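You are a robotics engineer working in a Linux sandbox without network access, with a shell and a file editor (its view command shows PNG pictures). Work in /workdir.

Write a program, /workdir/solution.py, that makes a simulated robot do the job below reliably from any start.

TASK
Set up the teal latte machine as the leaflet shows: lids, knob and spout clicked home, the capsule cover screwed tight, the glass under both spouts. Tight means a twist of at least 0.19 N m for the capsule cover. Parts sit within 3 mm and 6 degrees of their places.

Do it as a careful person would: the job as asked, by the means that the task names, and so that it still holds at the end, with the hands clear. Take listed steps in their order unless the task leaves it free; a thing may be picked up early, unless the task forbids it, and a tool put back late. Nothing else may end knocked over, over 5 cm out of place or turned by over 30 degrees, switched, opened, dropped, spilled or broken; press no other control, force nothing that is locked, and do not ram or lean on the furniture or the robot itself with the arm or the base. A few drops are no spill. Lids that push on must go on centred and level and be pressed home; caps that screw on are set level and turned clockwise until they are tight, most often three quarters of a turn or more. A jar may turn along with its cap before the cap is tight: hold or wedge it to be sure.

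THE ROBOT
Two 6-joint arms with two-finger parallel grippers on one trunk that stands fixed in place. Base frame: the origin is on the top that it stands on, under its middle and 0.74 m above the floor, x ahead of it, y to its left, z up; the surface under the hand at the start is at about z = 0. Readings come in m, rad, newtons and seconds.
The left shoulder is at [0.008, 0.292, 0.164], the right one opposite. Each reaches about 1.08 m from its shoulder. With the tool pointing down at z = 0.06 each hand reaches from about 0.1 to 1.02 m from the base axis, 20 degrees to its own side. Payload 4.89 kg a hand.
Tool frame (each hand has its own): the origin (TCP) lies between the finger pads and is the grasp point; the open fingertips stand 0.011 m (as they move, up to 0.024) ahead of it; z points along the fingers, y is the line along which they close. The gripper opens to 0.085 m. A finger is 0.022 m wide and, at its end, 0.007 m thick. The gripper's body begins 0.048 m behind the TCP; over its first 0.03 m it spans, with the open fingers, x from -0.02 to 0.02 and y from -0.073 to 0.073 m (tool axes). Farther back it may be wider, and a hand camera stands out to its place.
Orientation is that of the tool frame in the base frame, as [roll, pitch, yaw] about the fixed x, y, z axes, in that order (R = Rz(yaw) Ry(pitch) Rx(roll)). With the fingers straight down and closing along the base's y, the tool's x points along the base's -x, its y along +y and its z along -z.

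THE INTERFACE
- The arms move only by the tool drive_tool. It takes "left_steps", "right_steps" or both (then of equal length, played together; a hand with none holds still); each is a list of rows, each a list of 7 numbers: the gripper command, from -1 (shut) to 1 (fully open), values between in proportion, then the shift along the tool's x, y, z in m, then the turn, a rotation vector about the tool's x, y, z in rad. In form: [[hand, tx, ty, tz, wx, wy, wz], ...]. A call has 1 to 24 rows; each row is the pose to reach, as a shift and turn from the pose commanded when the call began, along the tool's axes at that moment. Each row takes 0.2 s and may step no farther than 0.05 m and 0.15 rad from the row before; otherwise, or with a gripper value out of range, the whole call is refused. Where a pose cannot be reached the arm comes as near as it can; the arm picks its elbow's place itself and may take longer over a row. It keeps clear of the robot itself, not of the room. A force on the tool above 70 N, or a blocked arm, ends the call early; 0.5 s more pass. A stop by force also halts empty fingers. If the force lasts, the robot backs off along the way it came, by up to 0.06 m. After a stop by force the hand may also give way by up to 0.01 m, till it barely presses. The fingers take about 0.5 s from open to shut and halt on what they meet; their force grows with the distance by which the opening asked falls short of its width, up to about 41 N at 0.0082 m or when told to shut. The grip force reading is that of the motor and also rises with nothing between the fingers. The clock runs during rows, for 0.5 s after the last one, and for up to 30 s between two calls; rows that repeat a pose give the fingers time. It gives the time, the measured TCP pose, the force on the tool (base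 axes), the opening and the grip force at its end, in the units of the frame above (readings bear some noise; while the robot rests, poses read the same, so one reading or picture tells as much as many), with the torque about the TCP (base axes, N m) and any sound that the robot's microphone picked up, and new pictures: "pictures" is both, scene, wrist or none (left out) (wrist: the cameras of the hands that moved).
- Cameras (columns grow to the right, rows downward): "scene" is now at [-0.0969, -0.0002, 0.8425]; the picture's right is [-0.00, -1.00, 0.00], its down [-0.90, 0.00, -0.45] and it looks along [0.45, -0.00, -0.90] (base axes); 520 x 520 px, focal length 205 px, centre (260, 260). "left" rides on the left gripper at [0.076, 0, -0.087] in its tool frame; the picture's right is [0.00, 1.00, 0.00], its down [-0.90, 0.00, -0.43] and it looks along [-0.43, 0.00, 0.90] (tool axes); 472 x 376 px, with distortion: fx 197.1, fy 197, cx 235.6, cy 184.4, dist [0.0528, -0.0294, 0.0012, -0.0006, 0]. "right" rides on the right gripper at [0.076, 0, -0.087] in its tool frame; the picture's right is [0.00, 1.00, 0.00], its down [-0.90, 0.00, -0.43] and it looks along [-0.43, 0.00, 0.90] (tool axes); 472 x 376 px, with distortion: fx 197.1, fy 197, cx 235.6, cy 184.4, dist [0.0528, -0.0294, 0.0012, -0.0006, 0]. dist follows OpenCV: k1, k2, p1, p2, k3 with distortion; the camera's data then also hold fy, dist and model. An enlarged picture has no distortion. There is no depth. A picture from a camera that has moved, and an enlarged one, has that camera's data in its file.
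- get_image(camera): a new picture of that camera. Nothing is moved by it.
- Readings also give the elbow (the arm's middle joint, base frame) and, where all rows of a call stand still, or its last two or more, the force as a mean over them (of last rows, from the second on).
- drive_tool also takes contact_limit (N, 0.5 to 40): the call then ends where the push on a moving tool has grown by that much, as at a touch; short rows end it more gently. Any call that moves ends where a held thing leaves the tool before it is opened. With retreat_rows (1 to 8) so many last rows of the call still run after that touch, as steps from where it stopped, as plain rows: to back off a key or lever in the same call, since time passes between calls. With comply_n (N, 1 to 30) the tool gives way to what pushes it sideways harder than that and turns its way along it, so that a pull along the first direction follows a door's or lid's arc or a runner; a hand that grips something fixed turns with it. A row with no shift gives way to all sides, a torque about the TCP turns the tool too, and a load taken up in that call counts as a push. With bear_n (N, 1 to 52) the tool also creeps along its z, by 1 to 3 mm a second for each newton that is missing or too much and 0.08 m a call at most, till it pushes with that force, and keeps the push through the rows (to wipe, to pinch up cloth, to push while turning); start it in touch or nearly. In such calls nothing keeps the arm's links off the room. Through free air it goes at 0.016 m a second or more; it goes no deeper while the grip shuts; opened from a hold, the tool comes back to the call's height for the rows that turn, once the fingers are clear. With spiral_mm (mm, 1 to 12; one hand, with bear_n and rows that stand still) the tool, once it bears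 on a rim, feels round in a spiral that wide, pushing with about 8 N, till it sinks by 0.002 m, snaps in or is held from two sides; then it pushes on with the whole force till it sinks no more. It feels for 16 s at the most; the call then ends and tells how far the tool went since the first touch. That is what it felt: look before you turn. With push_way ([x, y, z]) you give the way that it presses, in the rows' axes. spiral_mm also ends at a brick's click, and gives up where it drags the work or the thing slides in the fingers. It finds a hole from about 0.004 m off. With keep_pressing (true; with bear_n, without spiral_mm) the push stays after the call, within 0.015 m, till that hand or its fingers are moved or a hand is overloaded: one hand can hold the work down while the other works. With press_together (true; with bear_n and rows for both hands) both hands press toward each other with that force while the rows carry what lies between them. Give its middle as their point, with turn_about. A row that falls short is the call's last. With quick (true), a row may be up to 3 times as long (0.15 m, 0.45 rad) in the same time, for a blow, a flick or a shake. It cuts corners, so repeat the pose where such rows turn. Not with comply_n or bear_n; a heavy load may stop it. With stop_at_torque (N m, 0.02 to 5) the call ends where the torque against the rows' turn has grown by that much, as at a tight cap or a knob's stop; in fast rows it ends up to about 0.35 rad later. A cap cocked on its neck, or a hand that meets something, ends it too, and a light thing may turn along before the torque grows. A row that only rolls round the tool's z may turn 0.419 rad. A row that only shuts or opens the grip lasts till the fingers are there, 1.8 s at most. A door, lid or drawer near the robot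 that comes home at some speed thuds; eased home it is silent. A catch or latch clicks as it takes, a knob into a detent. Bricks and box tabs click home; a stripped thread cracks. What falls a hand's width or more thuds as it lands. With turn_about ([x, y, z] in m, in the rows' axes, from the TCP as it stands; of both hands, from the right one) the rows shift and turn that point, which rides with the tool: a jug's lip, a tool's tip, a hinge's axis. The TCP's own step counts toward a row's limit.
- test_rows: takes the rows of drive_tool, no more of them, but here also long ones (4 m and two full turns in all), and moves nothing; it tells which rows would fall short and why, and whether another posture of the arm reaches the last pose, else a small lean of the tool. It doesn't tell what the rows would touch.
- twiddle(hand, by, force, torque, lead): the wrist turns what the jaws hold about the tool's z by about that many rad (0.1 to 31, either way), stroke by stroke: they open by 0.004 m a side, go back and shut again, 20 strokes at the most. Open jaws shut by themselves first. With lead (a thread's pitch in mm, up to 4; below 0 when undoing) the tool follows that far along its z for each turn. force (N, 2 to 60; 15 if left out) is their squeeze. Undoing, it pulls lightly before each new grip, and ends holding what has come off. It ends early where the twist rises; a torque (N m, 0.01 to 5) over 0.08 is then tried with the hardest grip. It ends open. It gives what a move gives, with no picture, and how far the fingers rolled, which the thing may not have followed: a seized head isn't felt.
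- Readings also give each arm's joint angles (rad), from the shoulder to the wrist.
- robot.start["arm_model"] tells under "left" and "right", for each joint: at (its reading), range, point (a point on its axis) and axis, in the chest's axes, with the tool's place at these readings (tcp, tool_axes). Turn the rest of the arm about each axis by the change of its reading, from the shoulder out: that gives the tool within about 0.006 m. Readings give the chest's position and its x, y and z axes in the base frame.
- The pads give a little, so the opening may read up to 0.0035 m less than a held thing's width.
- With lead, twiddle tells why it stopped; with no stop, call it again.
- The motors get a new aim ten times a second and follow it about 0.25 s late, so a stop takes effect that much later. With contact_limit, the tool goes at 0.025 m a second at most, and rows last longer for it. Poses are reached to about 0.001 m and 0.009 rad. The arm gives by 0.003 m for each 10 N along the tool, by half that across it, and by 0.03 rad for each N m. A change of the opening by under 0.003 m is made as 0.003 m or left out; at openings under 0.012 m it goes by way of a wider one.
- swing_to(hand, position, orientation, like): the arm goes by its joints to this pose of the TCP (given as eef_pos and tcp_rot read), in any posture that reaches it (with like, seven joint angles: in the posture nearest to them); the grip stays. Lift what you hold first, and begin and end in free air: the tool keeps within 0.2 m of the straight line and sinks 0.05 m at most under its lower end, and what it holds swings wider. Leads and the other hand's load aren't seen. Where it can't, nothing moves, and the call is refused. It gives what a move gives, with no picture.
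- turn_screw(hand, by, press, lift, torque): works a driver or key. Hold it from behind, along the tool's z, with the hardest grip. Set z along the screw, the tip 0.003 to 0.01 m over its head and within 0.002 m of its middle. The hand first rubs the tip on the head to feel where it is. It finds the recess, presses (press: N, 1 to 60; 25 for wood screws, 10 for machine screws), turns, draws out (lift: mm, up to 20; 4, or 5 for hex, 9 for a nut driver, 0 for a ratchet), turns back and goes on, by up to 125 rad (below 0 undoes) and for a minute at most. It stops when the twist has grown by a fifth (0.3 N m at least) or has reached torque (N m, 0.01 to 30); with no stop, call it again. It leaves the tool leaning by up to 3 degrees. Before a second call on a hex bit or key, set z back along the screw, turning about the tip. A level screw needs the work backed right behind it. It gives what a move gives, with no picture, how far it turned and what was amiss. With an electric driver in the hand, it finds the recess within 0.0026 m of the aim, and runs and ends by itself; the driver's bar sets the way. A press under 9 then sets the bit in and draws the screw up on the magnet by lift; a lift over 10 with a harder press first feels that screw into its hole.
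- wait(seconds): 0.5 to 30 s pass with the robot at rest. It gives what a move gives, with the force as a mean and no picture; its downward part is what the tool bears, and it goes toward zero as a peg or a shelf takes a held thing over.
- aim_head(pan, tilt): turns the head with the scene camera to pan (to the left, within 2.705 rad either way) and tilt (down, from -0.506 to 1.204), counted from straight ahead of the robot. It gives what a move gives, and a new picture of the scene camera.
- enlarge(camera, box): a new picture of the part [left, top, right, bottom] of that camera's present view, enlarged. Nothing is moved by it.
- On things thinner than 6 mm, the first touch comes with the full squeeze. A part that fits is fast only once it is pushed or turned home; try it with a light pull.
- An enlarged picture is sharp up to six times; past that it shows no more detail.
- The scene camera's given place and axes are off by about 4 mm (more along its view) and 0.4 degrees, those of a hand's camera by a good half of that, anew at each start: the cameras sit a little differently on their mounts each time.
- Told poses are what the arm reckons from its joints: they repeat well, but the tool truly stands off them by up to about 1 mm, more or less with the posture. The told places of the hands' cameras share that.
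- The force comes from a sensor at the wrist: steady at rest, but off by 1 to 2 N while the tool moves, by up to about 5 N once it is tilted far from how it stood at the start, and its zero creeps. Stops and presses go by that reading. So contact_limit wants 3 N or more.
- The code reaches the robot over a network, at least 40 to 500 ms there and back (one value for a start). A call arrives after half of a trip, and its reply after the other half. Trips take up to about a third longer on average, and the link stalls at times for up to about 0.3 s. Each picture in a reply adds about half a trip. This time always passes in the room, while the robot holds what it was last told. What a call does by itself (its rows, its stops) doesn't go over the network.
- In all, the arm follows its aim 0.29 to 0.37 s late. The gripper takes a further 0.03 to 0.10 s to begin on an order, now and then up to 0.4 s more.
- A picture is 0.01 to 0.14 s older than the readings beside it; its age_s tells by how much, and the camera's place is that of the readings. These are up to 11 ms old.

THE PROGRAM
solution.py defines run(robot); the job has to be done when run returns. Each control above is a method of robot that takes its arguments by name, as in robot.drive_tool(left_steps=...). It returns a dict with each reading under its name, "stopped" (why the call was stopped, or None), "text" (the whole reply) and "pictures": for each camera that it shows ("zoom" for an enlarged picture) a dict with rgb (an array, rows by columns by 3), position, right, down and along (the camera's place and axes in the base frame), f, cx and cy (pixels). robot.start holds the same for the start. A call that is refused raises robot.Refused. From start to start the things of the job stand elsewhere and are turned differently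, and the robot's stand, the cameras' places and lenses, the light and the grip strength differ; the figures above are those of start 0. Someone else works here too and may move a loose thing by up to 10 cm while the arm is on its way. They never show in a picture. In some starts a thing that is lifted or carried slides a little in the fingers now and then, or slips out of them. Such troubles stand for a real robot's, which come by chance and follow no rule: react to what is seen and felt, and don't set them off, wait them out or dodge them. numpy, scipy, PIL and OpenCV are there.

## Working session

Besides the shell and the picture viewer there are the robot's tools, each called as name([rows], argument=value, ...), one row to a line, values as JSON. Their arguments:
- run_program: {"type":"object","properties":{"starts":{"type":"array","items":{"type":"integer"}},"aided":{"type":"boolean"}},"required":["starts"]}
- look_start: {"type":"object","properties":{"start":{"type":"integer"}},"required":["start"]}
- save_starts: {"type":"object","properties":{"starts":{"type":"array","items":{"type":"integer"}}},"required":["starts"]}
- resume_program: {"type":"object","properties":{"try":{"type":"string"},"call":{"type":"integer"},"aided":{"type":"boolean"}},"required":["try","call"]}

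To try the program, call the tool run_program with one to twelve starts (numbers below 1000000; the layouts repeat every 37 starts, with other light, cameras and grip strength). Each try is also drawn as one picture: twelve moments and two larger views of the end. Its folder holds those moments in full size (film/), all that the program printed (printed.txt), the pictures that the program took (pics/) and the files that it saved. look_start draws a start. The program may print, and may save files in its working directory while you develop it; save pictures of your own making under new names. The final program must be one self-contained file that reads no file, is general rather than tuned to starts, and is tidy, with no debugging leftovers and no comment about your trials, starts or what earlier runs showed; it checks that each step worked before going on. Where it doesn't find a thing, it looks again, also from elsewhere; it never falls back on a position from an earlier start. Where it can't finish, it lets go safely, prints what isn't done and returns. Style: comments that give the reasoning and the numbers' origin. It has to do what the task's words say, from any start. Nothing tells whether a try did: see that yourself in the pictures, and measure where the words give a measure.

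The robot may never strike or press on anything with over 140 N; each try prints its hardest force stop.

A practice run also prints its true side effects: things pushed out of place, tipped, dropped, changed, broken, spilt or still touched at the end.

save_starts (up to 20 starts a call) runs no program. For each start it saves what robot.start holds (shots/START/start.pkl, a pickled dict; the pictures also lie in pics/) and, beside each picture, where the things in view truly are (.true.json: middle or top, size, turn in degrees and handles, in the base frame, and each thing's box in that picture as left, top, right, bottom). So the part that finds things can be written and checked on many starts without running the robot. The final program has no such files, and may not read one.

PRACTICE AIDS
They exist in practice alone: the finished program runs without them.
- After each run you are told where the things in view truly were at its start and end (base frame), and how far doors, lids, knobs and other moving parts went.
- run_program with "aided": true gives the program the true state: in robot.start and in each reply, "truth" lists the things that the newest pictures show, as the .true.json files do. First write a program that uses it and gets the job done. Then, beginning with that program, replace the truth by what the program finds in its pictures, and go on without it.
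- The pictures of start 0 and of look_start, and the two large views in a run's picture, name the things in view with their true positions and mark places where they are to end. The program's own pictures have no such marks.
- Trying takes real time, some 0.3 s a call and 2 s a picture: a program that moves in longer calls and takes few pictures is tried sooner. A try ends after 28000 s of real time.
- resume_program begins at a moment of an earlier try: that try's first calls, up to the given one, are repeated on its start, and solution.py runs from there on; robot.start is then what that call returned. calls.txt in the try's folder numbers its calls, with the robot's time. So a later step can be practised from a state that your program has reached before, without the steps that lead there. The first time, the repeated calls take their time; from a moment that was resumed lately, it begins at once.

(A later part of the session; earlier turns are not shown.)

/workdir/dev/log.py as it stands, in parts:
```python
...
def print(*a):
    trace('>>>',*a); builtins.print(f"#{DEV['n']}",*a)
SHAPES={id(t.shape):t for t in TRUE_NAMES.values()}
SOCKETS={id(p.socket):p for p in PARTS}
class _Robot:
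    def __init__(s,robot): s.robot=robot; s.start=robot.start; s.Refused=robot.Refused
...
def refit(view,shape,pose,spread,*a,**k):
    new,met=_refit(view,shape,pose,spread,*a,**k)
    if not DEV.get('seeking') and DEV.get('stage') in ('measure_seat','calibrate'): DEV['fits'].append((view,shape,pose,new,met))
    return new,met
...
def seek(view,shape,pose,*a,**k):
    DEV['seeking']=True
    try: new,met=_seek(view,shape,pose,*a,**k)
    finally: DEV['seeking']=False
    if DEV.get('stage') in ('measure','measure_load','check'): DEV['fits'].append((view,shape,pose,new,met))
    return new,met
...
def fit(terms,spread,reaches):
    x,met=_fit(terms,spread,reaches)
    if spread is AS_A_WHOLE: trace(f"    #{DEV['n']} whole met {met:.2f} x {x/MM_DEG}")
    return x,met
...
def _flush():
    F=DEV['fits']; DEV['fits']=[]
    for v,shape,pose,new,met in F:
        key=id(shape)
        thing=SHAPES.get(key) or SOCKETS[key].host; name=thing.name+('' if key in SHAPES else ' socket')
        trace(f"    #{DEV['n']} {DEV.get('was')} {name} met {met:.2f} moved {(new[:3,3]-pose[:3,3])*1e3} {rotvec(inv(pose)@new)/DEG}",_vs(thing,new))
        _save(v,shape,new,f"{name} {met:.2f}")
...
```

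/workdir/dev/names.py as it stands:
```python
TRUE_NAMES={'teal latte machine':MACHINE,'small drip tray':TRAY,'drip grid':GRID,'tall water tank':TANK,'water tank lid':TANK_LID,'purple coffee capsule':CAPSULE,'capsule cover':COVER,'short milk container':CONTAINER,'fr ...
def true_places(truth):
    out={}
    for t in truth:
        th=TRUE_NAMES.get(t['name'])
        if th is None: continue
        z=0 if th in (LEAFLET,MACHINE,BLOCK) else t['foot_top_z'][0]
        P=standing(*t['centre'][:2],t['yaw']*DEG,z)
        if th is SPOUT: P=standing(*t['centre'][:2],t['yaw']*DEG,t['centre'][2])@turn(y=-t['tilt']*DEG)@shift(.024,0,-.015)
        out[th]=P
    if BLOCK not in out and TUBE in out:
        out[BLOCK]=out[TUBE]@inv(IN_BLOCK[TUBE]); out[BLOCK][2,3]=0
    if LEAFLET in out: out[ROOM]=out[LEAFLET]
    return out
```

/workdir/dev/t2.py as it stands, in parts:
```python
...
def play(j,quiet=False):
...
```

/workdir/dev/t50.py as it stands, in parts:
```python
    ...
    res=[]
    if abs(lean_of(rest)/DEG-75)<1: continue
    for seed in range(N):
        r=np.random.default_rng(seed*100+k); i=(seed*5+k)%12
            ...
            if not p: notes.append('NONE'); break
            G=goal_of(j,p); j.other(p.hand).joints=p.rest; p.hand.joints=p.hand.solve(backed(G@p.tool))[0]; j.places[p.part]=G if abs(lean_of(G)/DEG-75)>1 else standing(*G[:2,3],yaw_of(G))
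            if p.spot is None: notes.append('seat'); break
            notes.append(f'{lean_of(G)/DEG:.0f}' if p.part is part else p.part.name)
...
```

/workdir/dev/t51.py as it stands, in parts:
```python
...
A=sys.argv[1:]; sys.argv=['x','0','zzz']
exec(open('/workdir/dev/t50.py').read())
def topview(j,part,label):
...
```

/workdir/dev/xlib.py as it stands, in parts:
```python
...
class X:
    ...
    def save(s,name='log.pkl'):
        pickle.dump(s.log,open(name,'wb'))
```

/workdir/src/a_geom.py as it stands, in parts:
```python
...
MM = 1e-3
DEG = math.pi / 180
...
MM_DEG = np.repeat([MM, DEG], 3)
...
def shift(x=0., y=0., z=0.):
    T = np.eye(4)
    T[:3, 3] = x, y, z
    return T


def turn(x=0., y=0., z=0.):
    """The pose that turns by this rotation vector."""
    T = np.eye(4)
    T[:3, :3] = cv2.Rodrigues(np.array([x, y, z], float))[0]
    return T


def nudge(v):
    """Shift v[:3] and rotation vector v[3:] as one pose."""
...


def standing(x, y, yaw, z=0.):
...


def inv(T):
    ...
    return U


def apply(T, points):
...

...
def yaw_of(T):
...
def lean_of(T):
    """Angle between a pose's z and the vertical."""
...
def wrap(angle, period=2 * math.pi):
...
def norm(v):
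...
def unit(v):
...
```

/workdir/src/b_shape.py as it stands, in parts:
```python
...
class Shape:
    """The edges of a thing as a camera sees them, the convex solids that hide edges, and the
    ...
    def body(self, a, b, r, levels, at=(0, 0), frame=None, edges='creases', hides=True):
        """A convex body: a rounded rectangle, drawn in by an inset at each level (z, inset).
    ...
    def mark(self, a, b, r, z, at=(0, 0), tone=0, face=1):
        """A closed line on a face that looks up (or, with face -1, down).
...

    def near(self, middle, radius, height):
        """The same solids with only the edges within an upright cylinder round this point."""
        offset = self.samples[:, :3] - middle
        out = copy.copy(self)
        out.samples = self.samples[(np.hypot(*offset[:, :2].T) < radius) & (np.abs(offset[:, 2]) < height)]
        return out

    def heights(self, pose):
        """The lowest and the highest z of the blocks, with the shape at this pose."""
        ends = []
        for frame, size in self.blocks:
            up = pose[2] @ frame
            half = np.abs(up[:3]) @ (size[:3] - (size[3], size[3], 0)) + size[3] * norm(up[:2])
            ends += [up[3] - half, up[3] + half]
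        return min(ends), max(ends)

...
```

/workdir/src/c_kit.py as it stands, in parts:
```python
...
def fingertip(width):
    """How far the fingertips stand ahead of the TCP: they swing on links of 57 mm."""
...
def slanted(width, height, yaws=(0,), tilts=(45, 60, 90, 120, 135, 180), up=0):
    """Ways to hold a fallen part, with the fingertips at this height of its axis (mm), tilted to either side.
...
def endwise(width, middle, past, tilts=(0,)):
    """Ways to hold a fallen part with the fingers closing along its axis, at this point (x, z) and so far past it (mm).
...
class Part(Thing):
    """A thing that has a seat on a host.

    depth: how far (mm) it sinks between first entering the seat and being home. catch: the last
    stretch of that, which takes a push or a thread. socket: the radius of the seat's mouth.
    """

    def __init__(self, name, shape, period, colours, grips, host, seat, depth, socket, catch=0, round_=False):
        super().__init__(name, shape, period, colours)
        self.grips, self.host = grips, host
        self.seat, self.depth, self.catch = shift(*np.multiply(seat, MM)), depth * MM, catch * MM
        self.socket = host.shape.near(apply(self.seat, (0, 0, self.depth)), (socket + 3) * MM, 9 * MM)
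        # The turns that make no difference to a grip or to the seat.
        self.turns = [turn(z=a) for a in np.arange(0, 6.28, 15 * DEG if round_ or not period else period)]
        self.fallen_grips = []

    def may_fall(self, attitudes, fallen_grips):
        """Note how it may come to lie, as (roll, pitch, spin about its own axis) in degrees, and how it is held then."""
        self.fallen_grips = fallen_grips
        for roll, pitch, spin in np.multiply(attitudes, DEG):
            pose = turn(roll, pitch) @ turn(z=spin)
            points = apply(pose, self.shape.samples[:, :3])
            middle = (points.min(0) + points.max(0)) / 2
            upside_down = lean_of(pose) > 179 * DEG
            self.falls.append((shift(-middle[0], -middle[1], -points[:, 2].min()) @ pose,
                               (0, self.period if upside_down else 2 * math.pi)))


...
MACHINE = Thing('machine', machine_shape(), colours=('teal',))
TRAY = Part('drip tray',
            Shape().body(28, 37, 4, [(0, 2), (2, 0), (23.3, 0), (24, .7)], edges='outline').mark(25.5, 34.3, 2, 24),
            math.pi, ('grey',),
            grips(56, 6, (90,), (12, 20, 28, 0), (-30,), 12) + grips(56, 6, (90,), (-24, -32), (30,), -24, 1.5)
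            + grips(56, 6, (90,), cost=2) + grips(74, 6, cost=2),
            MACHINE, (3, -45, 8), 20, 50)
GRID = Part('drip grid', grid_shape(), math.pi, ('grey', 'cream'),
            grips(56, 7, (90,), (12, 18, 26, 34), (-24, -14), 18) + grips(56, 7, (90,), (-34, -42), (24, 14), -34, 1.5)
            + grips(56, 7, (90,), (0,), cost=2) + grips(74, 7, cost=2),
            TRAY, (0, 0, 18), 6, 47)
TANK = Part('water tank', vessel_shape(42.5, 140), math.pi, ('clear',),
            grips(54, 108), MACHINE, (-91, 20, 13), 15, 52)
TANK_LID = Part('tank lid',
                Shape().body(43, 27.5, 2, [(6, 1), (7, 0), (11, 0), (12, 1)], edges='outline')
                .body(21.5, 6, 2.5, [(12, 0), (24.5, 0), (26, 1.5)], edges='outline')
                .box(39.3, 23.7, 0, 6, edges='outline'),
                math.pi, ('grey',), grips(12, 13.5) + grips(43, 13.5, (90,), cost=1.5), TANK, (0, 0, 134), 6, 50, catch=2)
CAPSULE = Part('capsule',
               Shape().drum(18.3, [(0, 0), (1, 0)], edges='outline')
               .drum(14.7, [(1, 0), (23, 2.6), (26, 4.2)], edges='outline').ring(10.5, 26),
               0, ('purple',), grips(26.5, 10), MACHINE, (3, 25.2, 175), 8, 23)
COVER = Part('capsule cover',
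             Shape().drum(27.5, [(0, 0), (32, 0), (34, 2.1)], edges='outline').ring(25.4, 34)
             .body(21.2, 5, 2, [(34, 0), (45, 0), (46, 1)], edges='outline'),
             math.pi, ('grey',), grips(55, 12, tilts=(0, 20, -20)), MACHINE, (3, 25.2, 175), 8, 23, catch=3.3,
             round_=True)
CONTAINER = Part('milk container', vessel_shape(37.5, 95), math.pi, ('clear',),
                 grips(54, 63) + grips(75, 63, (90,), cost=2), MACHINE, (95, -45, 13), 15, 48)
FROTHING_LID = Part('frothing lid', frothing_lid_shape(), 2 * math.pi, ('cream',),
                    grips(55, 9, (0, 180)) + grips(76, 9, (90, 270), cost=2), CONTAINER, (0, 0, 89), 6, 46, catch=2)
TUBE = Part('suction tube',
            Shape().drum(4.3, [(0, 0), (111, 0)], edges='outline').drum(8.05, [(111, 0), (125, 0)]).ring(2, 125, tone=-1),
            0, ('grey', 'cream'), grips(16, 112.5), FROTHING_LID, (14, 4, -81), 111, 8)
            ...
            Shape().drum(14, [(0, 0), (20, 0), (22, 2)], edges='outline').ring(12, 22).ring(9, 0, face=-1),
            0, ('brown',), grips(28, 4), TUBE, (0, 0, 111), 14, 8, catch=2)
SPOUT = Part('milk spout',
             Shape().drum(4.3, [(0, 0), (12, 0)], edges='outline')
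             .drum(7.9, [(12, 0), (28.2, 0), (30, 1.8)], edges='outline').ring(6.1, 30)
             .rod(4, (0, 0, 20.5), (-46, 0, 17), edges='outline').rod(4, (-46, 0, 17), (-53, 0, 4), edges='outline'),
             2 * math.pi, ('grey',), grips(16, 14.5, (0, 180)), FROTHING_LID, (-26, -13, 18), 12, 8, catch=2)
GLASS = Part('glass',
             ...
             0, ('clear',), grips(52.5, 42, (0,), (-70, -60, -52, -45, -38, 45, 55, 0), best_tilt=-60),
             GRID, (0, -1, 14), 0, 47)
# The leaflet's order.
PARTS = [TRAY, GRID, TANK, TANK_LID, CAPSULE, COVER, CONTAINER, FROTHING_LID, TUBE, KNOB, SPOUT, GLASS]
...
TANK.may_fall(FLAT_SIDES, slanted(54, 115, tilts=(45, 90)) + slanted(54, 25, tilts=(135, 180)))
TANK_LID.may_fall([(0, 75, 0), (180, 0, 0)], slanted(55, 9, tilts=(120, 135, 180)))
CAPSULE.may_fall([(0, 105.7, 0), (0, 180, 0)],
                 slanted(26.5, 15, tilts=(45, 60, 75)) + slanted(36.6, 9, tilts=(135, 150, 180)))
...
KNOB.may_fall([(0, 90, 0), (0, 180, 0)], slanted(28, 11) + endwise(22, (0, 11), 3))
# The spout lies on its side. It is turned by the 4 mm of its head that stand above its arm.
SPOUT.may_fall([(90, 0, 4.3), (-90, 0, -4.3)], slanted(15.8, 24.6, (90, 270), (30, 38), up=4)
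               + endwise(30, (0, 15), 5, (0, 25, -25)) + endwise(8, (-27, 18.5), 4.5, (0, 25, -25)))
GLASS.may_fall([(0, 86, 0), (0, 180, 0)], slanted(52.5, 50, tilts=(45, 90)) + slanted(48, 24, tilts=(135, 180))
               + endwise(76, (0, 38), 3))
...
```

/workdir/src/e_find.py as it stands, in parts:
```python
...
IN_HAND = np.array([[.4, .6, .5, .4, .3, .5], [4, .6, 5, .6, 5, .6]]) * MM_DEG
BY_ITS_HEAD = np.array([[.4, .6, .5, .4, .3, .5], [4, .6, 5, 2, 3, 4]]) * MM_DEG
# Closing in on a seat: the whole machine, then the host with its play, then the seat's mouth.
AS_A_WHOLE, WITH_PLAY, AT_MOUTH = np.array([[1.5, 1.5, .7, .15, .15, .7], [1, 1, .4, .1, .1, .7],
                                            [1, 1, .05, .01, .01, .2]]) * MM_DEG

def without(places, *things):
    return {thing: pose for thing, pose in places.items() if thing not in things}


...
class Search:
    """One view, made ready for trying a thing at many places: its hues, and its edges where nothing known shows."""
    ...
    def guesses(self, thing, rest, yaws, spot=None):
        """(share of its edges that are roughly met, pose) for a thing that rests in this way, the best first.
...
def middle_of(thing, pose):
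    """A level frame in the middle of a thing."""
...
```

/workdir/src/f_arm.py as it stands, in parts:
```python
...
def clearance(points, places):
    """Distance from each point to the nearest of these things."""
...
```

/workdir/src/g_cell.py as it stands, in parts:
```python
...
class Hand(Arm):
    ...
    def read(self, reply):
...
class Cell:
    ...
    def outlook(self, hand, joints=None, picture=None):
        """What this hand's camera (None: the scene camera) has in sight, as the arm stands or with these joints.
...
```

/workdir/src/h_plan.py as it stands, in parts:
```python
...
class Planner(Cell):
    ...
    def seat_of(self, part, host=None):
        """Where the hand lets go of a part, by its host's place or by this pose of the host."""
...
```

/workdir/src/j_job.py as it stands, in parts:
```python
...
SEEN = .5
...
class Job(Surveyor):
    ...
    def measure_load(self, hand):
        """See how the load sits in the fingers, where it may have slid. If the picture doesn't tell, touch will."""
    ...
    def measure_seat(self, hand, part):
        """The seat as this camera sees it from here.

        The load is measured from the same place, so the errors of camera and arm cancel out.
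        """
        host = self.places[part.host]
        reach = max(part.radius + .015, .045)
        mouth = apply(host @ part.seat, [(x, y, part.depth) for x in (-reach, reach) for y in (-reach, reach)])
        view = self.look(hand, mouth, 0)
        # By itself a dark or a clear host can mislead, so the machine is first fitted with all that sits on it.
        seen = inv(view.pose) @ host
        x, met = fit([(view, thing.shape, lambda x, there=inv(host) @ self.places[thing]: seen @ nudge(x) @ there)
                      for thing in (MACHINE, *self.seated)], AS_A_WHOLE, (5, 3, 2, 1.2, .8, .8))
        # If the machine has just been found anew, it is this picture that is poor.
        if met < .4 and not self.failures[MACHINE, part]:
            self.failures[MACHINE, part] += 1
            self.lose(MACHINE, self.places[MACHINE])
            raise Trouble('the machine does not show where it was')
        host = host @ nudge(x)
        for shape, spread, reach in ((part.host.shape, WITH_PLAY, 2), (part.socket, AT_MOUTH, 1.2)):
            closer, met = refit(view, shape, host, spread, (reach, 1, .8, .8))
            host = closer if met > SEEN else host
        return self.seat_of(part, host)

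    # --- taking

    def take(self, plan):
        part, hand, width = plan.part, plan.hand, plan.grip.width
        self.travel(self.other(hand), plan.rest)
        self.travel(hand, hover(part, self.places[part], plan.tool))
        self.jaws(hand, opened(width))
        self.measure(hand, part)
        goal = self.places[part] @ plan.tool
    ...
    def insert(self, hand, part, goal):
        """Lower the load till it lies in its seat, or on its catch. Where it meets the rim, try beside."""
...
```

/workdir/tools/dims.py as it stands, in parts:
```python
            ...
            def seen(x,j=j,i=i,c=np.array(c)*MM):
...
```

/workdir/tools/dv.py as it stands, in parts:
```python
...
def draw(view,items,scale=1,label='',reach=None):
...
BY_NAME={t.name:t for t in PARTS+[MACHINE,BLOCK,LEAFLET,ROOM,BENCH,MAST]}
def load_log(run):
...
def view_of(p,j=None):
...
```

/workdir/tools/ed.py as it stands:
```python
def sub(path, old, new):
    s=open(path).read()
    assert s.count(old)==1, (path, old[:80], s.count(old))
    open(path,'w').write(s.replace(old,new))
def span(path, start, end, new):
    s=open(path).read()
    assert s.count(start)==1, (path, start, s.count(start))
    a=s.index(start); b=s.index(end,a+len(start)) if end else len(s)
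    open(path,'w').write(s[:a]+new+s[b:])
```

View /workdir/pics/m.png

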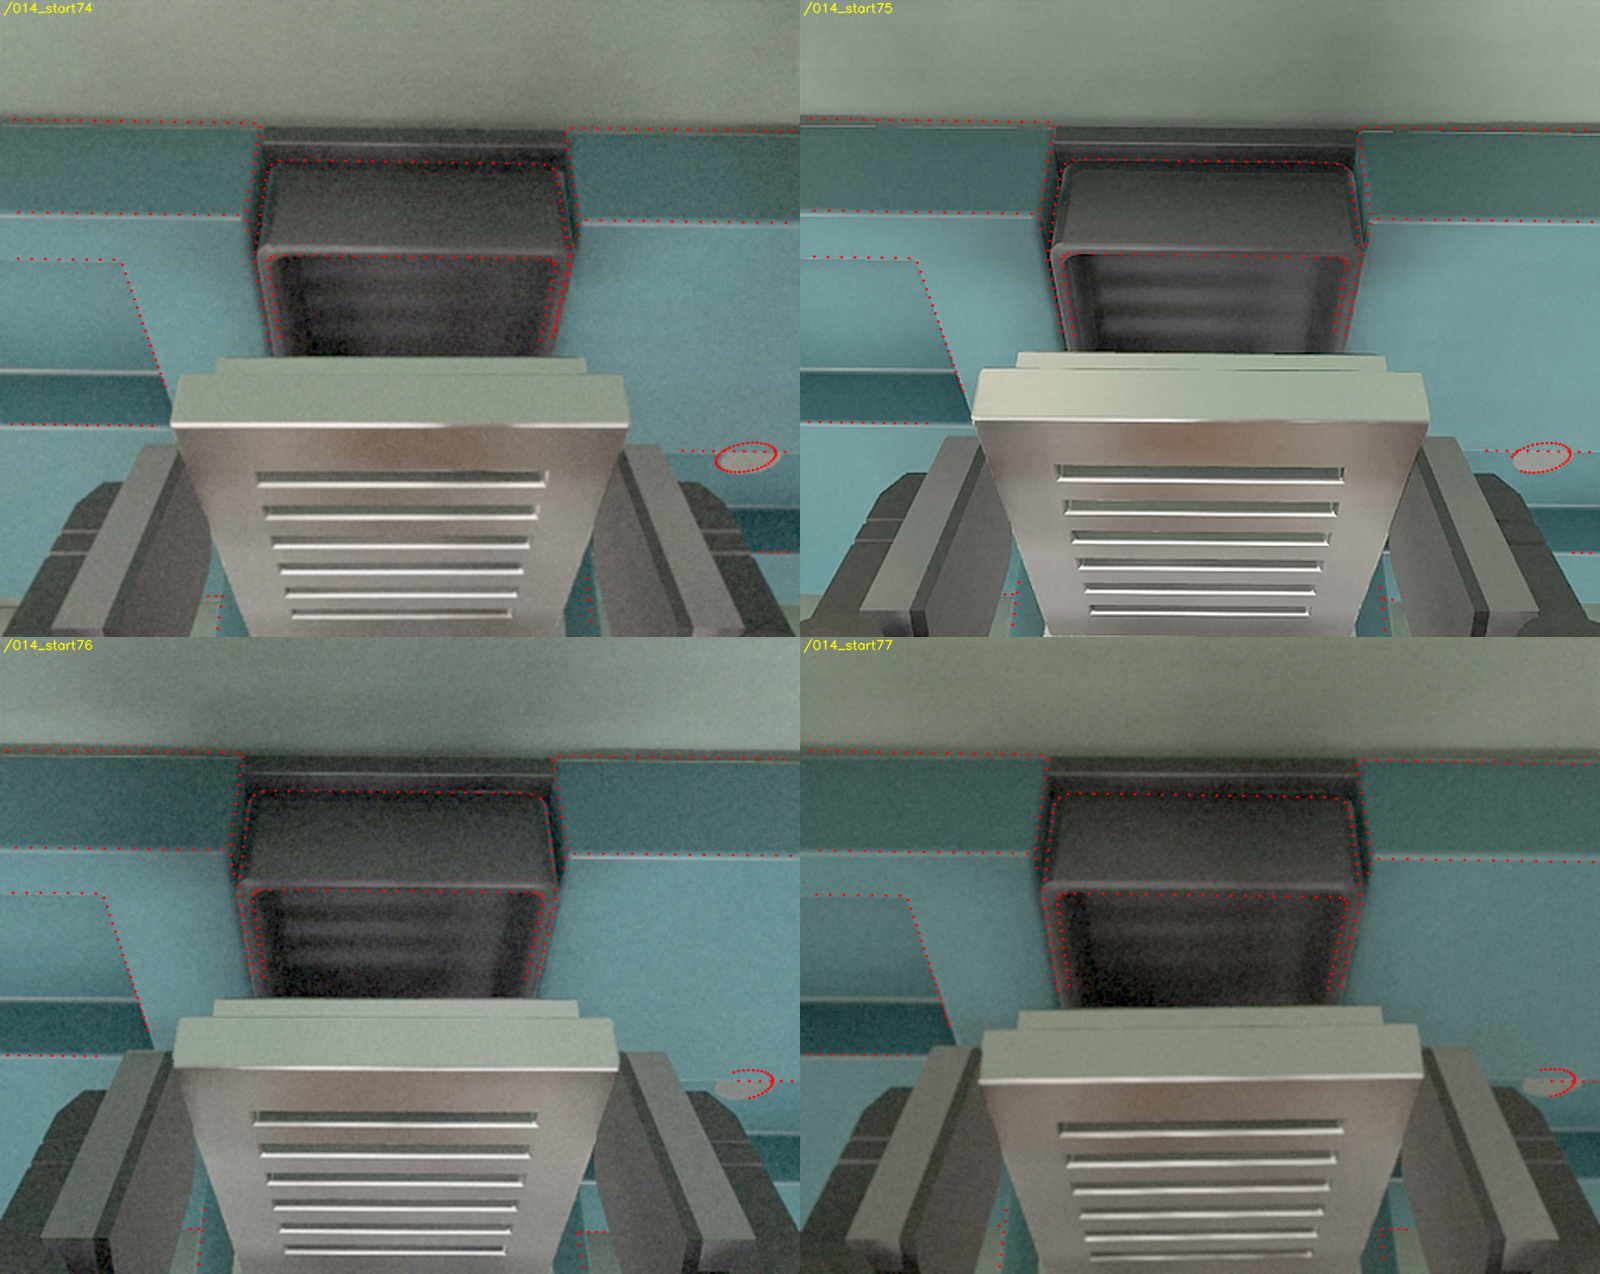

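```bash
cd /workdir && cat > dev/t55.py <<'E'
exec(open('/workdir/tools/dv.py').read())
import collections
R=collections.defaultdict(list)
for run,name,pl,ps in pickle.load(open('/workdir/data/seat_cases.pkl','rb')):
    if len(sys.argv)>1 and not any(n in name for n in sys.argv[1].split(',')): continue
    if run.endswith('81') and name=='drip tray': continue
    for p in (pl,ps): p['rgb']=cv2.imdecode(p['rgb'],cv2.IMREAD_UNCHANGED)
    j,h,view=view_of(ps); part=BY_NAME[name]; TP=true_places(ps['truth'].values())
    j.look=lambda *a,**k: j.outlook(h,picture=pl); j.measure_load(h)
    j2,h2,view=j,h,j.outlook(h,picture=ps)
    host=j.places[part.host]; seen=inv(view.pose)@host; V=[host]
    x,met=fit([(view,t.shape,lambda x,there=inv(host)@j.places[t]: seen@nudge(x)@there) for t in (MACHINE,*j.seated)],AS_A_WHOLE,(5,3,2,1.2,.8,.8))
    host=host@nudge(x); V.append(host)
    for shape, spread, reach in ((part.host.shape, WITH_PLAY, 2), (part.socket, AT_MOUTH, 1.2)):
        closer, met = refit(view, shape, host, spread, (reach, 1, .8, .8))
        host = closer if met > SEEN else host; V.append(host)
    M=TP[MACHINE][:3,:3].T
    TL=true_places(pl['truth'].values())[part]; mid=0 if part is SPOUT else part.height/2
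    el=M@(apply(h.load_pose,(0,0,mid))-apply(TL,(0,0,mid)))*1e3
    R[name].append([np.r_[(M@(j.seat_of(part,H)[:3,3]-j.seat_of(part,TP[part.host])[:3,3])*1e3-el)[:2],wrap(yaw_of(H)-yaw_of(TP[part.host]),math.pi)/DEG] for H in V])
np.set_printoptions(precision=1)
for name,r in R.items():
    r=np.array(r); print(f'{name:15s}',' | '.join(f'{r[:,k].mean(0)}±{r[:,k].std(0)} rms {np.sqrt((r[:,k,:2]**2).sum(1).mean()):.2f}' for k in range(4)))
E
python3 dev/t55.py
```

```text
drip tray       [-0.   1.   0.1]±[0.5 1.2 0.1] rms 1.63 | [-0.1  1.1 -0.1]±[0.5 1.  0.3] rms 1.58 | [-0.1  1.1 -0.1]±[0.5 1.  0.3] rms 1.58 | [-0.   1.2 -0.1]±[0.5 1.  0.3] rms 1.60
drip grid       [ 0.1 -0.2  0.1]±[0.9 0.7 0.2] rms 1.18 | [-0.1 -1.1 -0.2]±[0.4 0.6 0.2] rms 1.31 | [-0.1 -1.5 -0.1]±[0.4 0.6 0.2] rms 1.65 | [-0.1 -1.6 -0.1]±[0.4 0.7 0.2] rms 1.80
water tank      [ 0.6 -0.4  0.1]±[0.6 0.4 0.2] rms 1.06 | [ 0.6 -0.2  0. ]±[0.3 0.5 0.2] rms 0.85 | [ 0.6 -0.2  0. ]±[0.3 0.5 0.2] rms 0.86 | [ 0.6 -0.2  0. ]±[0.3 0.5 0.2] rms 0.87
tank lid        [ 0.1 -0.2  0.2]±[1.1 0.8 0.3] rms 1.32 | [0.2 0.1 0. ]±[0.5 0.5 0.2] rms 0.74 | [0.2 0.2 0. ]±[0.5 0.4 0.2] rms 0.70 | [0.2 0.2 0. ]±[0.5 0.4 0.2] rms 0.67
capsule         [-0.1  0.5  0.1]±[0.7 0.5 0.2] rms 0.95 | [-0.1  0.3 -0. ]±[0.4 0.6 0.2] rms 0.78 | [-0.1  0.3 -0. ]±[0.4 0.5 0.1] rms 0.75 | [-0.2  0.3 -0. ]±[0.4 0.5 0.1] rms 0.75
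capsule cover   [0.  0.  0.1]±[0.6 0.4 0.2] rms 0.73 | [ 0.  -0.3  0.1]±[0.7 0.4 0.2] rms 0.84 | [ 0.  -0.3  0.1]±[0.7 0.5 0.2] rms 0.87 | [ 0.  -0.6  0.1]±[0.7 0.4 0.2] rms 0.98
milk container  [-0.1 -0.3  0.1]±[0.6 0.6 0.2] rms 0.88 | [-0.1 -0.3  0.1]±[0.5 0.6 0.2] rms 0.86 | [-0.1 -0.4  0.1]±[0.5 0.6 0.2] rms 0.87 | [-0.1 -0.4  0.1]±[0.5 0.6 0.2] rms 0.88
frothing lid    [0.1 0.1 0. ]±[0.9 0.6 0.5] rms 1.10 | [-0.3 -0.1 -0.1]±[0.8 0.6 0.5] rms 1.07 | [ 0. -0. -0.]±[0.6 0.5 0.4] rms 0.81 | [ 0. -0. -0.]±[0.6 0.5 0.4] rms 0.80
suction tube    [-0.5 -0.1 -0. ]±[0.9 0.7 0.3] rms 1.22 | [-0.9 -0.2  0.1]±[0.9 0.8 0.4] rms 1.55 | [-0.8 -0.1  0.1]±[0.9 0.9 0.3] rms 1.50 | [-0.8 -0.2  0.1]±[0.9 0.8 0.3] rms 1.47
froth knob      [  0.5   0.  -19.9]±[ 1.2  0.9 41. ] rms 1.57 | [  0.3  -0.3 -19.9]±[ 0.7  0.6 40.9] rms 1.06 | [  0.1  -0.3 -19.9]±[ 0.5  0.5 40.9] rms 0.79 | [  0.1  -0.2 -19.9]±[ 0.5  0.5 40.9] rms 0.74
milk spout      [ 0.8 -0.1  0.1]±[1.1 0.6 0.1] rms 1.47 | [0.2 0.  0. ]±[1.2 0.6 0.3] rms 1.32 | [-0.1  0.1  0. ]±[1.3 0.5 0.2] rms 1.37 | [-0.1  0.1  0. ]±[1.2 0.5 0.2] rms 1.35
glass           [0.7 0.2 0. ]±[0.5 0.7 0.3] rms 1.12 | [ 0.1 -0.6  0.1]±[0.3 0.8 0.3] rms 1.05 | [ 0.1 -0.6  0. ]±[0.3 0.8 0.3] rms 1.04 | [ 0.1 -0.6  0. ]±[0.3 0.8 0.3] rms 1.04
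```

```bash
cd /workdir && cat > dev/t56.py <<'E'
exec(open('/workdir/tools/dv.py').read())
C=[c for c in pickle.load(open('/workdir/data/seat_cases.pkl','rb')) if 'drip' in c[1] and not c[0].endswith('81')]
for c in C:
    for p in c[2:]: p['rgb']=cv2.imdecode(p['rgb'],cv2.IMREAD_UNCHANGED)
def ev(shape,label):
    TRAY.shape=shape; EL=[];ES=[];ML=[];MS=[]
    for run,name,pl,ps in C:
        j,h,view=view_of(ps); TP=true_places(ps['truth'].values()); M=TP[MACHINE][:3,:3].T
        if name=='drip tray':
            v=j.outlook(h,picture=pl); pads=standing(*apply(h.pose,(0,0,fingertip(h.width)-7*MM))[:2],h.pads_yaw,apply(h.pose,(0,0,fingertip(h.width)-7*MM))[2])
            T,met=seek(v,shape,h.load_pose,IN_HAND,pads); TL=true_places(pl['truth'].values())[TRAY]
            EL.append(M@(apply(T,(0,0,.012))-apply(TL,(0,0,.012)))*1e3); ML.append(met)
        else:
            T,met=refit(view,shape,j.places[TRAY],AS_A_WHOLE,(3,2,1.2,.8,.8)); ES.append(M@(T[:3,3]-TP[TRAY][:3,3])*1e3); MS.append(met)
    print(f'{label:34s} load {np.mean(EL,0)}±{np.std(EL,0)} met {np.mean(ML):.2f}  seat {np.mean(ES,0)}±{np.std(ES,0)} met {np.mean(MS):.2f}',flush=True)
for lv in ([(0,2),(2,0),(23.3,0),(24,.7)],[(0,0),(23.3,0),(24,.7)],[(0,.7),(.7,0),(23.3,0),(24,.7)]):
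    for a,b,z in ((25.5,34.3,24),(25.8,34.8,24),(26,35,24)):
        ev(Shape().body(28,37,4,lv,edges='outline').mark(a,b,2,z),f'{lv[0]} {a} {b}')
for a,b in ((25.5,34.3),(26,35)):
  for tone in (0,-1):
    s=Shape().body(28,37,4,[(0,2),(2,0),(23.3,0),(24,.7)],edges='outline').mark(a,b,2,24,tone=tone); s.samples=s.samples[s.samples[:,2]>.003]; ev(s,f'no bottom {a} {tone}')
E
python3 dev/t56.py
```

```text
(0, 2) 25.5 34.3                   load [ 0.27 -1.08  1.09]±[0.41 1.09 0.49] met 0.73  seat [-0.22 -1.07 -0.12]±[0.27 0.61 0.18] met 0.58
(0, 2) 25.8 34.8                   load [ 0.17 -1.23  1.21]±[0.42 1.06 0.44] met 0.72  seat [-0.07 -0.77 -0.03]±[0.22 0.51 0.16] met 0.64
(0, 2) 26 35                       load [ 0.22 -1.09  0.74]±[0.46 1.03 0.76] met 0.71  seat [-0.02 -0.64 -0.03]±[0.33 0.47 0.17] met 0.64
(0, 0) 25.5 34.3                   load [ 0.19 -0.09  0.6 ]±[0.75 2.1  1.09] met 0.64  seat [-0.14 -1.27 -0.14]±[0.49 0.57 0.13] met 0.56
(0, 0) 25.8 34.8                   load [0.15 0.74 0.46]±[0.59 1.83 1.27] met 0.66  seat [-0.03 -0.92  0.01]±[0.39 0.47 0.13] met 0.58
(0, 0) 26 35                       load [0.14 0.72 0.34]±[0.68 1.33 1.09] met 0.66  seat [ 0.03 -0.77  0.02]±[0.27 0.47 0.15] met 0.56
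(0, 0.7) 25.5 34.3                 load [ 0.01 -0.01  0.67]±[0.38 1.89 1.18] met 0.69  seat [-0.23 -1.12 -0.08]±[0.28 0.54 0.24] met 0.57
(0, 0.7) 25.8 34.8                 load [ 0.08 -0.34  0.94]±[0.49 1.11 0.72] met 0.69  seat [-0.03 -0.97  0.02]±[0.31 0.49 0.14] met 0.59
(0, 0.7) 26 35                     load [ 0.07 -0.14  0.9 ]±[0.55 1.41 0.86] met 0.68  seat [-0.03 -0.78  0.02]±[0.34 0.47 0.16] met 0.58
no bottom 25.5 0                   load [ 0.27 -1.18  1.15]±[0.41 1.04 0.48] met 0.71  seat [-0.23 -1.24 -0.13]±[0.28 0.53 0.17] met 0.69
no bottom 25.5 -1                  load [ 0.19 -0.99  0.98]±[0.45 1.49 0.74] met 0.70  seat [-0.23 -1.24 -0.13]±[0.28 0.52 0.17] met 0.69
no bottom 26 0                     load [ 0.14 -1.12  1.06]±[0.45 0.98 0.76] met 0.69  seat [ 0.03 -0.77  0.02]±[0.27 0.46 0.15] met 0.69
no bottom 26 -1                    load [ 0.15 -1.37  1.  ]±[0.4  1.02 0.87] met 0.68  seat [-0.09 -0.75  0.  ]±[0.23 0.47 0.16] met 0.71
```

```bash
cd /workdir && python3 - <<'E'
import sys; sys.path.insert(0,'tools')
from ed import *
sub('src/c_kit.py',".mark(25.5, 34.3, 2, 24)",".mark(26, 35, 2, 24)")
E
cat > dev/t57.py <<'E'
exec(open('/workdir/tools/dv.py').read())
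from scipy.spatial import ConvexHull
import collections
def com(part):
    r=np.random.default_rng(0); P=part.shape.samples[:,:3]; X=r.uniform(P.min(0),P.max(0),(200000,3))
    return X[clearance(X,{part:np.eye(4)})<0].mean(0)
for part in (SPOUT,TANK_LID,COVER,CAPSULE,GRID,TUBE):
    P=part.shape.samples[:,:3]; P=P[ConvexHull(P).vertices]; c=com(part); Q=P-c
    r=np.random.default_rng(1); U=unit(r.normal(size=(600,3)))
    h=lambda U:-(U@Q.T).min(-1)
    for s in (.1,.1,.05,.05,.02,.01):
        for _ in range(25):
            C=unit(U[:,None]+r.normal(0,s,(len(U),12,3))); C[:,0]=U; U=C[np.arange(len(U)),h(C).argmin(1)]
    G=[]
    for u in U:
        key=u if part.period else np.array([np.hypot(*u[:2]),0,u[2]])
        if part.period==math.pi: key=np.r_[np.abs(u[:2]),u[2]]
        for g in G:
            if norm(g[0]-key)<.2: g[1]+=1; break
        else: G.append([key,1,h(u[None])[0]])
    print(part.name,'com',c*1e3)
    for u,n,hh in sorted(G,key=lambda g:-g[1]):
        if n>5: print('   up',u,f'lean {math.acos(u[2])/DEG:.0f} azim {math.atan2(u[1],u[0])/DEG:.0f} share {n/6:.0f}% h {hh*1e3:.1f}')
E
python3 dev/t57.py; cat > dev/t58.py <<'E'
exec(open('/workdir/tools/dv.py').read())
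L=load_log('015_start114')
for p in L:
    if p['n'] in (233,234,235):
        j,h,v=view_of(p); print(p['truth']['milk spout'])
        best=[]
        for roll in (110,120,130,140,150,160):
          for sg in (1,-1):
            pose=turn(sg*roll*DEG,0)@turn(z=sg*4.3*DEG); pts=apply(pose,SPOUT.shape.samples[:,:3]); m=(pts.min(0)+pts.max(0))/2
            rest=shift(-m[0],-m[1],-pts[:,2].min())@pose
            for rough,T in Search(v).guesses(SPOUT,rest,(0,6.28),np.array([.07,-.22,.01])):
                T,met=seek(v,SPOUT.shape,T,np.array([[3,3,.5,8,8,3],[4,4,1,10,10,5]])*MM_DEG,middle_of(SPOUT,T)); best.append((met,T))
        met,T=max(best,key=lambda b:b[0]); print(met,'up',T[2,:3],lean_of(T)/DEG,SPOUT.shape.heights(T))
        draw(v,[(SPOUT.shape,inv(v.pose)@T)],2).save('pics/m.png')
E
python3 dev/t58.py
```

```text
milk spout com [-12.65  -0.01  17.65]
   up [ 0.07 -1.    0.  ] lean 90 azim -86 share 42% h 7.0
   up [ 0.07  1.   -0.  ] lean 90 azim 86 share 40% h 7.0
   up [ 0.22  0.   -0.98] lean 167 azim 0 share 14% h 10.6
   up [0.05 0.   1.  ] lean 3 azim 3 share 4% h 17.2
tank lid com [-0.02 -0.04  7.94]
   up [0. 0. 1.] lean 0 azim 67 share 47% h 8.0
   up [ 0.    0.54 -0.84] lean 147 azim 90 share 34% h 17.7
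   up [ 0.  0. -1.] lean 180 azim 89 share 19% h 18.1
capsule cover com [-0.01 -0.05 18.39]
   up [ 0.    0.49 -0.87] lean 151 azim 90 share 24% h 26.1
   up [0. 0. 1.] lean 0 azim 28 share 21% h 18.4
   up [0.85 0.52 0.  ] lean 90 azim 31 share 17% h 27.4
   up [ 0.52  0.85 -0.  ] lean 90 azim 58 share 15% h 27.4
   up [ 1.    0.08 -0.  ] lean 90 azim 5 share 12% h 27.4
   up [ 0.23  0.97 -0.  ] lean 90 azim 76 share 9% h 27.5
   up [ 0.  0. -1.] lean 180 azim 89 share 2% h 27.6
capsule com [-0.01 -0.02 12.78]
   up [ 0.96  0.   -0.27] lean 106 azim 0 share 68% h 14.3
   up [0. 0. 1.] lean 0 azim 0 share 20% h 12.8
   up [ 0.  0. -1.] lean 180 azim 0 share 12% h 13.2
drip grid com [ 0.02 -0.08  7.45]
   up [0. 0. 1.] lean 0 azim 90 share 53% h 7.5
   up [ 0.  0. -1.] lean 180 azim 30 share 47% h 6.6
suction tube com [-0.02 -0.01 74.7 ]
   up [1.   0.   0.03] lean 88 azim 0 share 100% h 6.8
{'name': 'milk spout', 'centre': [0.07, -0.22, 0.011], 'size': [0.064, 0.016, 0.03], 'yaw': 59.0, 'tilt': 168, 'foot_top_z': [-0.01, 0.032]}
0.7574982101644022 up [ 0.19 -0.01 -0.98] 169.1982863323796 (np.float64(0.0026433900257936994), np.float64(0.03439824986726846))
{'name': 'milk spout', 'centre': [0.07, -0.22, 0.011], 'size': [0.064, 0.016, 0.03], 'yaw': 59.0, 'tilt': 168, 'foot_top_z': [-0.01, 0.032]}
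0.7768887497424108 up [ 0.21  0.02 -0.98] 167.63685984187035 (np.float64(0.0013642533540627819), np.float64(0.03328066494942421))
{'name': 'milk spout', 'centre': [0.07, -0.22, 0.011], 'size': [0.064, 0.016, 0.03], 'yaw': 59.0, 'tilt': 168, 'foot_top_z': [-0.01, 0.032]}
0.7726989676554373 up [ 0.19 -0.01 -0.98] 168.93587519099387 (np.float64(0.001972873230247786), np.float64(0.03375653527619299))
```

View /workdir/pics/m.png

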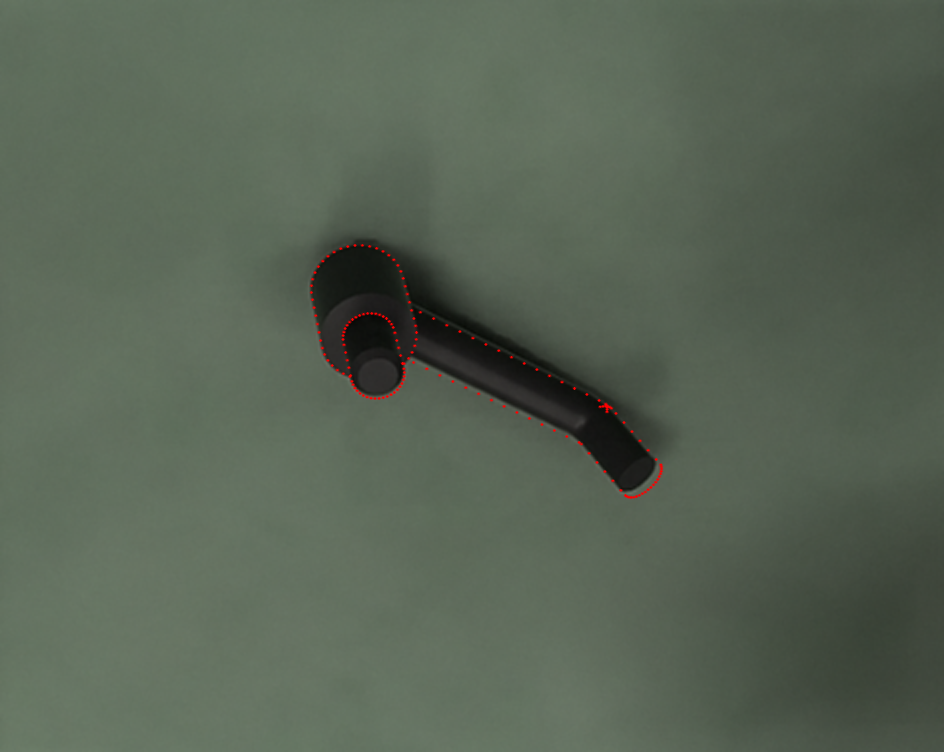

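```bash
cd /workdir && python3 - <<'E'
import sys,re; sys.path.insert(0,'tools')
from ed import *
span('src/b_shape.py',"    def near(self, middle, radius, height):","    def heights","")
p='src/c_kit.py'
sub(p,"    stretch of that, which takes a push or a thread. socket: the radius of the seat's mouth.\n","    stretch of that, which takes a push or a thread.\n")
sub(p,"host, seat, depth, socket, catch=0","host, seat, depth, catch=0")
sub(p,"        self.socket = host.shape.near(apply(self.seat, (0, 0, self.depth)), (socket + 3) * MM, 9 * MM)\n","")
for a,b in (("(3, -45, 8), 20, 50)","(3, -45, 8), 20)"),("(0, 0, 18), 6, 47)","(0, 0, 18), 6)"),("(-91, 20, 13), 15, 52)","(-91, 20, 13), 15)"),
 ("(0, 0, 134), 6, 50, catch","(0, 0, 134), 6, catch"),("175), 8, 23)","175), 8)"),("175), 8, 23, catch","175), 8, catch"),("(95, -45, 13), 15, 48)","(95, -45, 13), 15)"),
 ("(0, 0, 89), 6, 46, catch","(0, 0, 89), 6, catch"),("111, 8)","111)"),("14, 8, catch","14, catch"),("12, 8, catch","12, catch"),("(0, -1, 14), 0, 47)","(0, -1, 14), 0)")): sub(p,a,b)
span(p,"TANK_LID.may_fall(","CAPSULE.may_fall",'''TANK_LID.may_fall([(75, 0, 0), (0, 75, 0), (147, 0, 0), (180, 0, 0)], slanted(55, 9, tilts=(120, 135, 180))
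                  + slanted(78.6, -3, (90,), (130,)) + slanted(78.6, 1, (90,), (180,)))
''')
span(p,"# The spout lies on its side.","GLASS.may_fall",'''# On its side, the spout is turned by the 4 mm of its head that stand above its arm. From its head it is
# brought onto its side by way of a stand with the arm up, from which it rolls over.
SPOUT.may_fall([(90, 0, 4.3), (-90, 0, -4.3), (0, 98, 0), (0, 192, 0)],
               slanted(15.8, 24.6, (90, 270), (30, 38), up=4) + slanted(15.8, 21, tilts=(45, 140, 180))
               + endwise(30, (0, 15), 5, (0, 25, -25)) + endwise(8, (-27, 18.5), 4.5, (0, 25, -25)))
''')
sub(p,"            upside_down = lean_of(pose) > 179 * DEG\n","            upside_down = lean_of(pose) > 179 * DEG\n")
span('src/e_find.py',"# Closing in on a seat:","\n\ndef without",'''# Closing in on a seat: the whole machine, and then the host with its play.
AS_A_WHOLE, WITH_PLAY = np.array([[1.5, 1.5, .7, .15, .15, .7], [1, 1, .4, .1, .1, .7]]) * MM_DEG
''')
sub('src/i_look.py',"AT_MOUTH","WITH_PLAY")
span('src/j_job.py',"        host = host @ nudge(x)\n","    # --- taking",'''        closer, met = refit(view, part.host.shape, host @ nudge(x), WITH_PLAY, (2, 1, .8, .8))
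        return self.seat_of(part, closer if met > SEEN else host @ nudge(x))

''')
sub('dev/log.py',"SOCKETS={id(p.socket):p for p in PARTS}\n","")
sub('dev/log.py',"thing=SHAPES.get(key) or SOCKETS[key].host; name=thing.name+('' if key in SHAPES else ' socket')","thing=SHAPES[key]; name=thing.name")
sub('dev/t50.py',"    if abs(lean_of(rest)/DEG-75)<1: continue\n","    if round(lean_of(rest)/DEG) in (75,98) or (len(sys.argv)>3 and lean_of(rest)<2): continue\n")
sub('dev/t50.py',"j.places[p.part]=G if abs(lean_of(G)/DEG-75)>1 else standing(*G[:2,3],yaw_of(G))\n","j.places[p.part]={75:standing(*G[:2,3],yaw_of(G)),98:standing(*G[:2,3],yaw_of(G)+r.uniform(0,6))@SPOUT.falls[r.integers(2)][0]}.get(round(lean_of(G)/DEG),G)\n")
E
(timeout 560 python3 dev/t50.py 8 "tank lid" x > /tmp/a.txt 2>&1 & timeout 560 python3 dev/t50.py 6 spout > /tmp/b.txt 2>&1; wait; cat /tmp/a.txt /tmp/b.txt)
```

```text
tank lid       fall 2 lean 147: 75>seat(76mm 1s) 75>seat(43mm 1s) 75>seat(27mm 1s) 75>seat(55mm 1s) NONE(15mm 0s) 75>seat(20mm 4s) 75>seat(29mm 2s) 75>seat(84mm 1s)
tank lid       fall 3 lean 180: 75>seat(48mm 1s) 147>147>75>seat(73mm 6s) 75>seat(30mm 2s) 75>seat(44mm 1s) 75>seat(67mm 4s) 75>seat(34mm 3s) 75>seat(7mm 4s) 75>seat(17mm 1s)
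milk spout     fall 0 lean 90: 90>0>seat(28mm 4s) 90>0>seat(20mm 3s) 90>0>seat(12mm 3s) NONE(7mm 1s) 90>0>seat(36mm 13s) 90>0>seat(13mm 3s)
milk spout     fall 1 lean 90: 90>seat(12mm 5s) 90>seat(35mm 2s) 90>seat(13mm 2s) NONE(6mm 17s) 90>seat(30mm 2s) 90>0>seat(8mm 22s)
milk spout     fall 3 lean 168: 168>98>90>0>seat(60mm 7s) NONE(18mm 0s) 168>98>90>seat(50mm 16s) 168>98>90>seat(40mm 10s) NONE(5mm 0s) 98>90>0>seat(15mm 3s)
```

```bash
cd /workdir && for s in 111 112; do sed -n '/SPILL\|== lose milk c/,$p' runs/015_start$s/trace.txt | grep -v "review\|^final\|whole met\|measure_seat" | sed 's/stopped in row//; s/ M=[^]]*]//; s/ ff=[0-9.]*//; s/vs truth.*//' | grep -A14 "SPILL\|slipped" | cut -c1-150; done | head -90
```

```text
>>> Trouble: the milk container has slipped out of the fingers.
#71 t=151 == back_off
    #80 identify milk container -> 0.65 milk container [ 473.06 -380.74    0.  ] lean 0 
#80 t=151 == take milk container [right cost 4.0 tilt -15 w 54]
    #84 measure milk container met 0.82 moved [ 0.41 -0.38 -1.08] [-0.01 -0.01  0.56] 
    #87 measure milk container met 0.80 moved [ 0.12  0.39 -0.57] [-0.01 -0.01 -0.07] 
    #90 measure_load milk container met 0.71 moved [ 0.16  0.12 -0.43] [ 0.09  0.05 -0.12] 
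#98 t=173 == hand_on milk container [right cost 4.0 tilt -15 w 54] 
#98 t=173 == put milk container [right cost 3.4 tilt -15 w 54]
    #101 measure_load milk container met 0.83 moved [0.02 0.15 0.03] [ 0.02 -0.17  0.18] 
    #108 t=196 drive_tool right p=[ 321.3 -157.    97.6] F=[0.  0.4 1. ] w=54.0  17 (right hand): TOUCH
    milk container: load - goal [ 0.53  0.3  -1.04] F=[0.  0.4 1. ]
#110 t=200 == finish right milk container 
    #111 check milk container met 0.87 moved [-0.02 -1.33 -2.46] [0.28 0.89 0.13] 
#121 t=200 == take frothing lid [right cost 2.7 tilt 0 w 55]
--
#228 == SPILL froth knob 80
#232 t=377 == lose froth knob 
>>> Trouble: the froth knob has slipped out of the fingers.
#232 t=380 == back_off
#235 t=380 == go_and_see left froth knob  
    #237 identify froth knob -> 0.10 froth knob [268.08 181.11   0.  ] lean 0 
#239 t=390 == tiles
    #245 search 3 rests, 7 views, 1.0 s
        0.64 froth knob [212.06  74.69   0.  ] lean 0 
        0.47 froth knob [198.94  74.9   14.  ] lean 90 
        0.45 froth knob [211.28  74.62  22.  ] lean 180 
        0.43 froth knob [205.69  66.69  14.  ] lean 90 
#245 t=390 == go_and_see left froth knob  
    #247 identify froth knob -> 0.77 froth knob [212.4   74.39   0.  ] lean 0 
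#247 t=397 == take froth knob [right cost 3.5 tilt 0 w 28]
    #251 measure froth knob met 0.87 moved [-0.13 -0.47  0.12] [ 0.01  0.   -0.01] 
    #254 measure froth knob met 0.92 moved [-0.01 -0.08  0.16] [ 0.    0.   -0.04] 
#80 == SPILL capsule 85
#83 t=152 == lose capsule 
>>> Trouble: the capsule has slipped out of the fingers.
#83 t=156 == back_off
    #90 identify capsule -> 0.25 capsule [131.55 -80.87  17.8 ] lean 106 
#92 t=163 == tiles
    #98 search 3 rests, 7 views, 1.1 s
        0.71 capsule [ 253.08 -150.64    0.  ] lean 0 
        0.62 capsule [ 243.33 -146.42   26.  ] lean 180 
        0.43 capsule [ 241.13 -146.96   17.8 ] lean 106 
        0.36 capsule [ 241.9  -142.93   17.8 ] lean 106 
    #99 identify capsule -> 0.70 capsule [ 252.47 -149.96    0.  ] lean 0 
#99 t=163 == take capsule [left cost 3.6 tilt 0 w 26]
    #103 measure capsule met 0.79 moved [-0.56  0.59 -0.07] [-0.01 -0.01 -0.03] 
    #106 measure capsule met 0.75 moved [-0.3   0.35  0.08] [-0.01 -0.    0.02] 
    #109 measure_load capsule met 0.77 moved [ 0.27  0.16 -0.07] [-0.01  0.03  0.  ] 
#117 t=186 == hand_on capsule [left cost 3.6 tilt 0 w 26] 
--
#151 == SPILL capsule cover 80
#154 t=247 == lose capsule cover 
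>>> Trouble: the capsule cover has slipped out of the fingers.
#154 t=251 == back_off
#159 t=251 == go_and_see right capsule cover  
    #162 identify capsule cover -> 0.11 capsule cover [ 130.29 -111.89   27.5 ] lean 90 
#164 t=265 == tiles
    #170 search 7 rests, 7 views, 9.3 s
        0.64 capsule cover [273.89 105.14   0.  ] lean 0 
        0.62 capsule cover [273.83 105.17   0.  ] lean 0 
        0.60 capsule cover [273.86 105.18   0.  ] lean 0 
        0.53 capsule cover [267.82 103.81  46.  ] lean 180 
        0.53 capsule cover [267.83 103.82  46.  ] lean 180 
        0.53 capsule cover [267.74 103.83  46.  ] lean 180 
        0.52 capsule cover [232.46 146.79  42.11] lean 150 
        0.51 capsule cover [280.57 107.02  46.  ] lean 180 
        0.49 capsule cover [270.84 104.09  42.11] lean 150 
```

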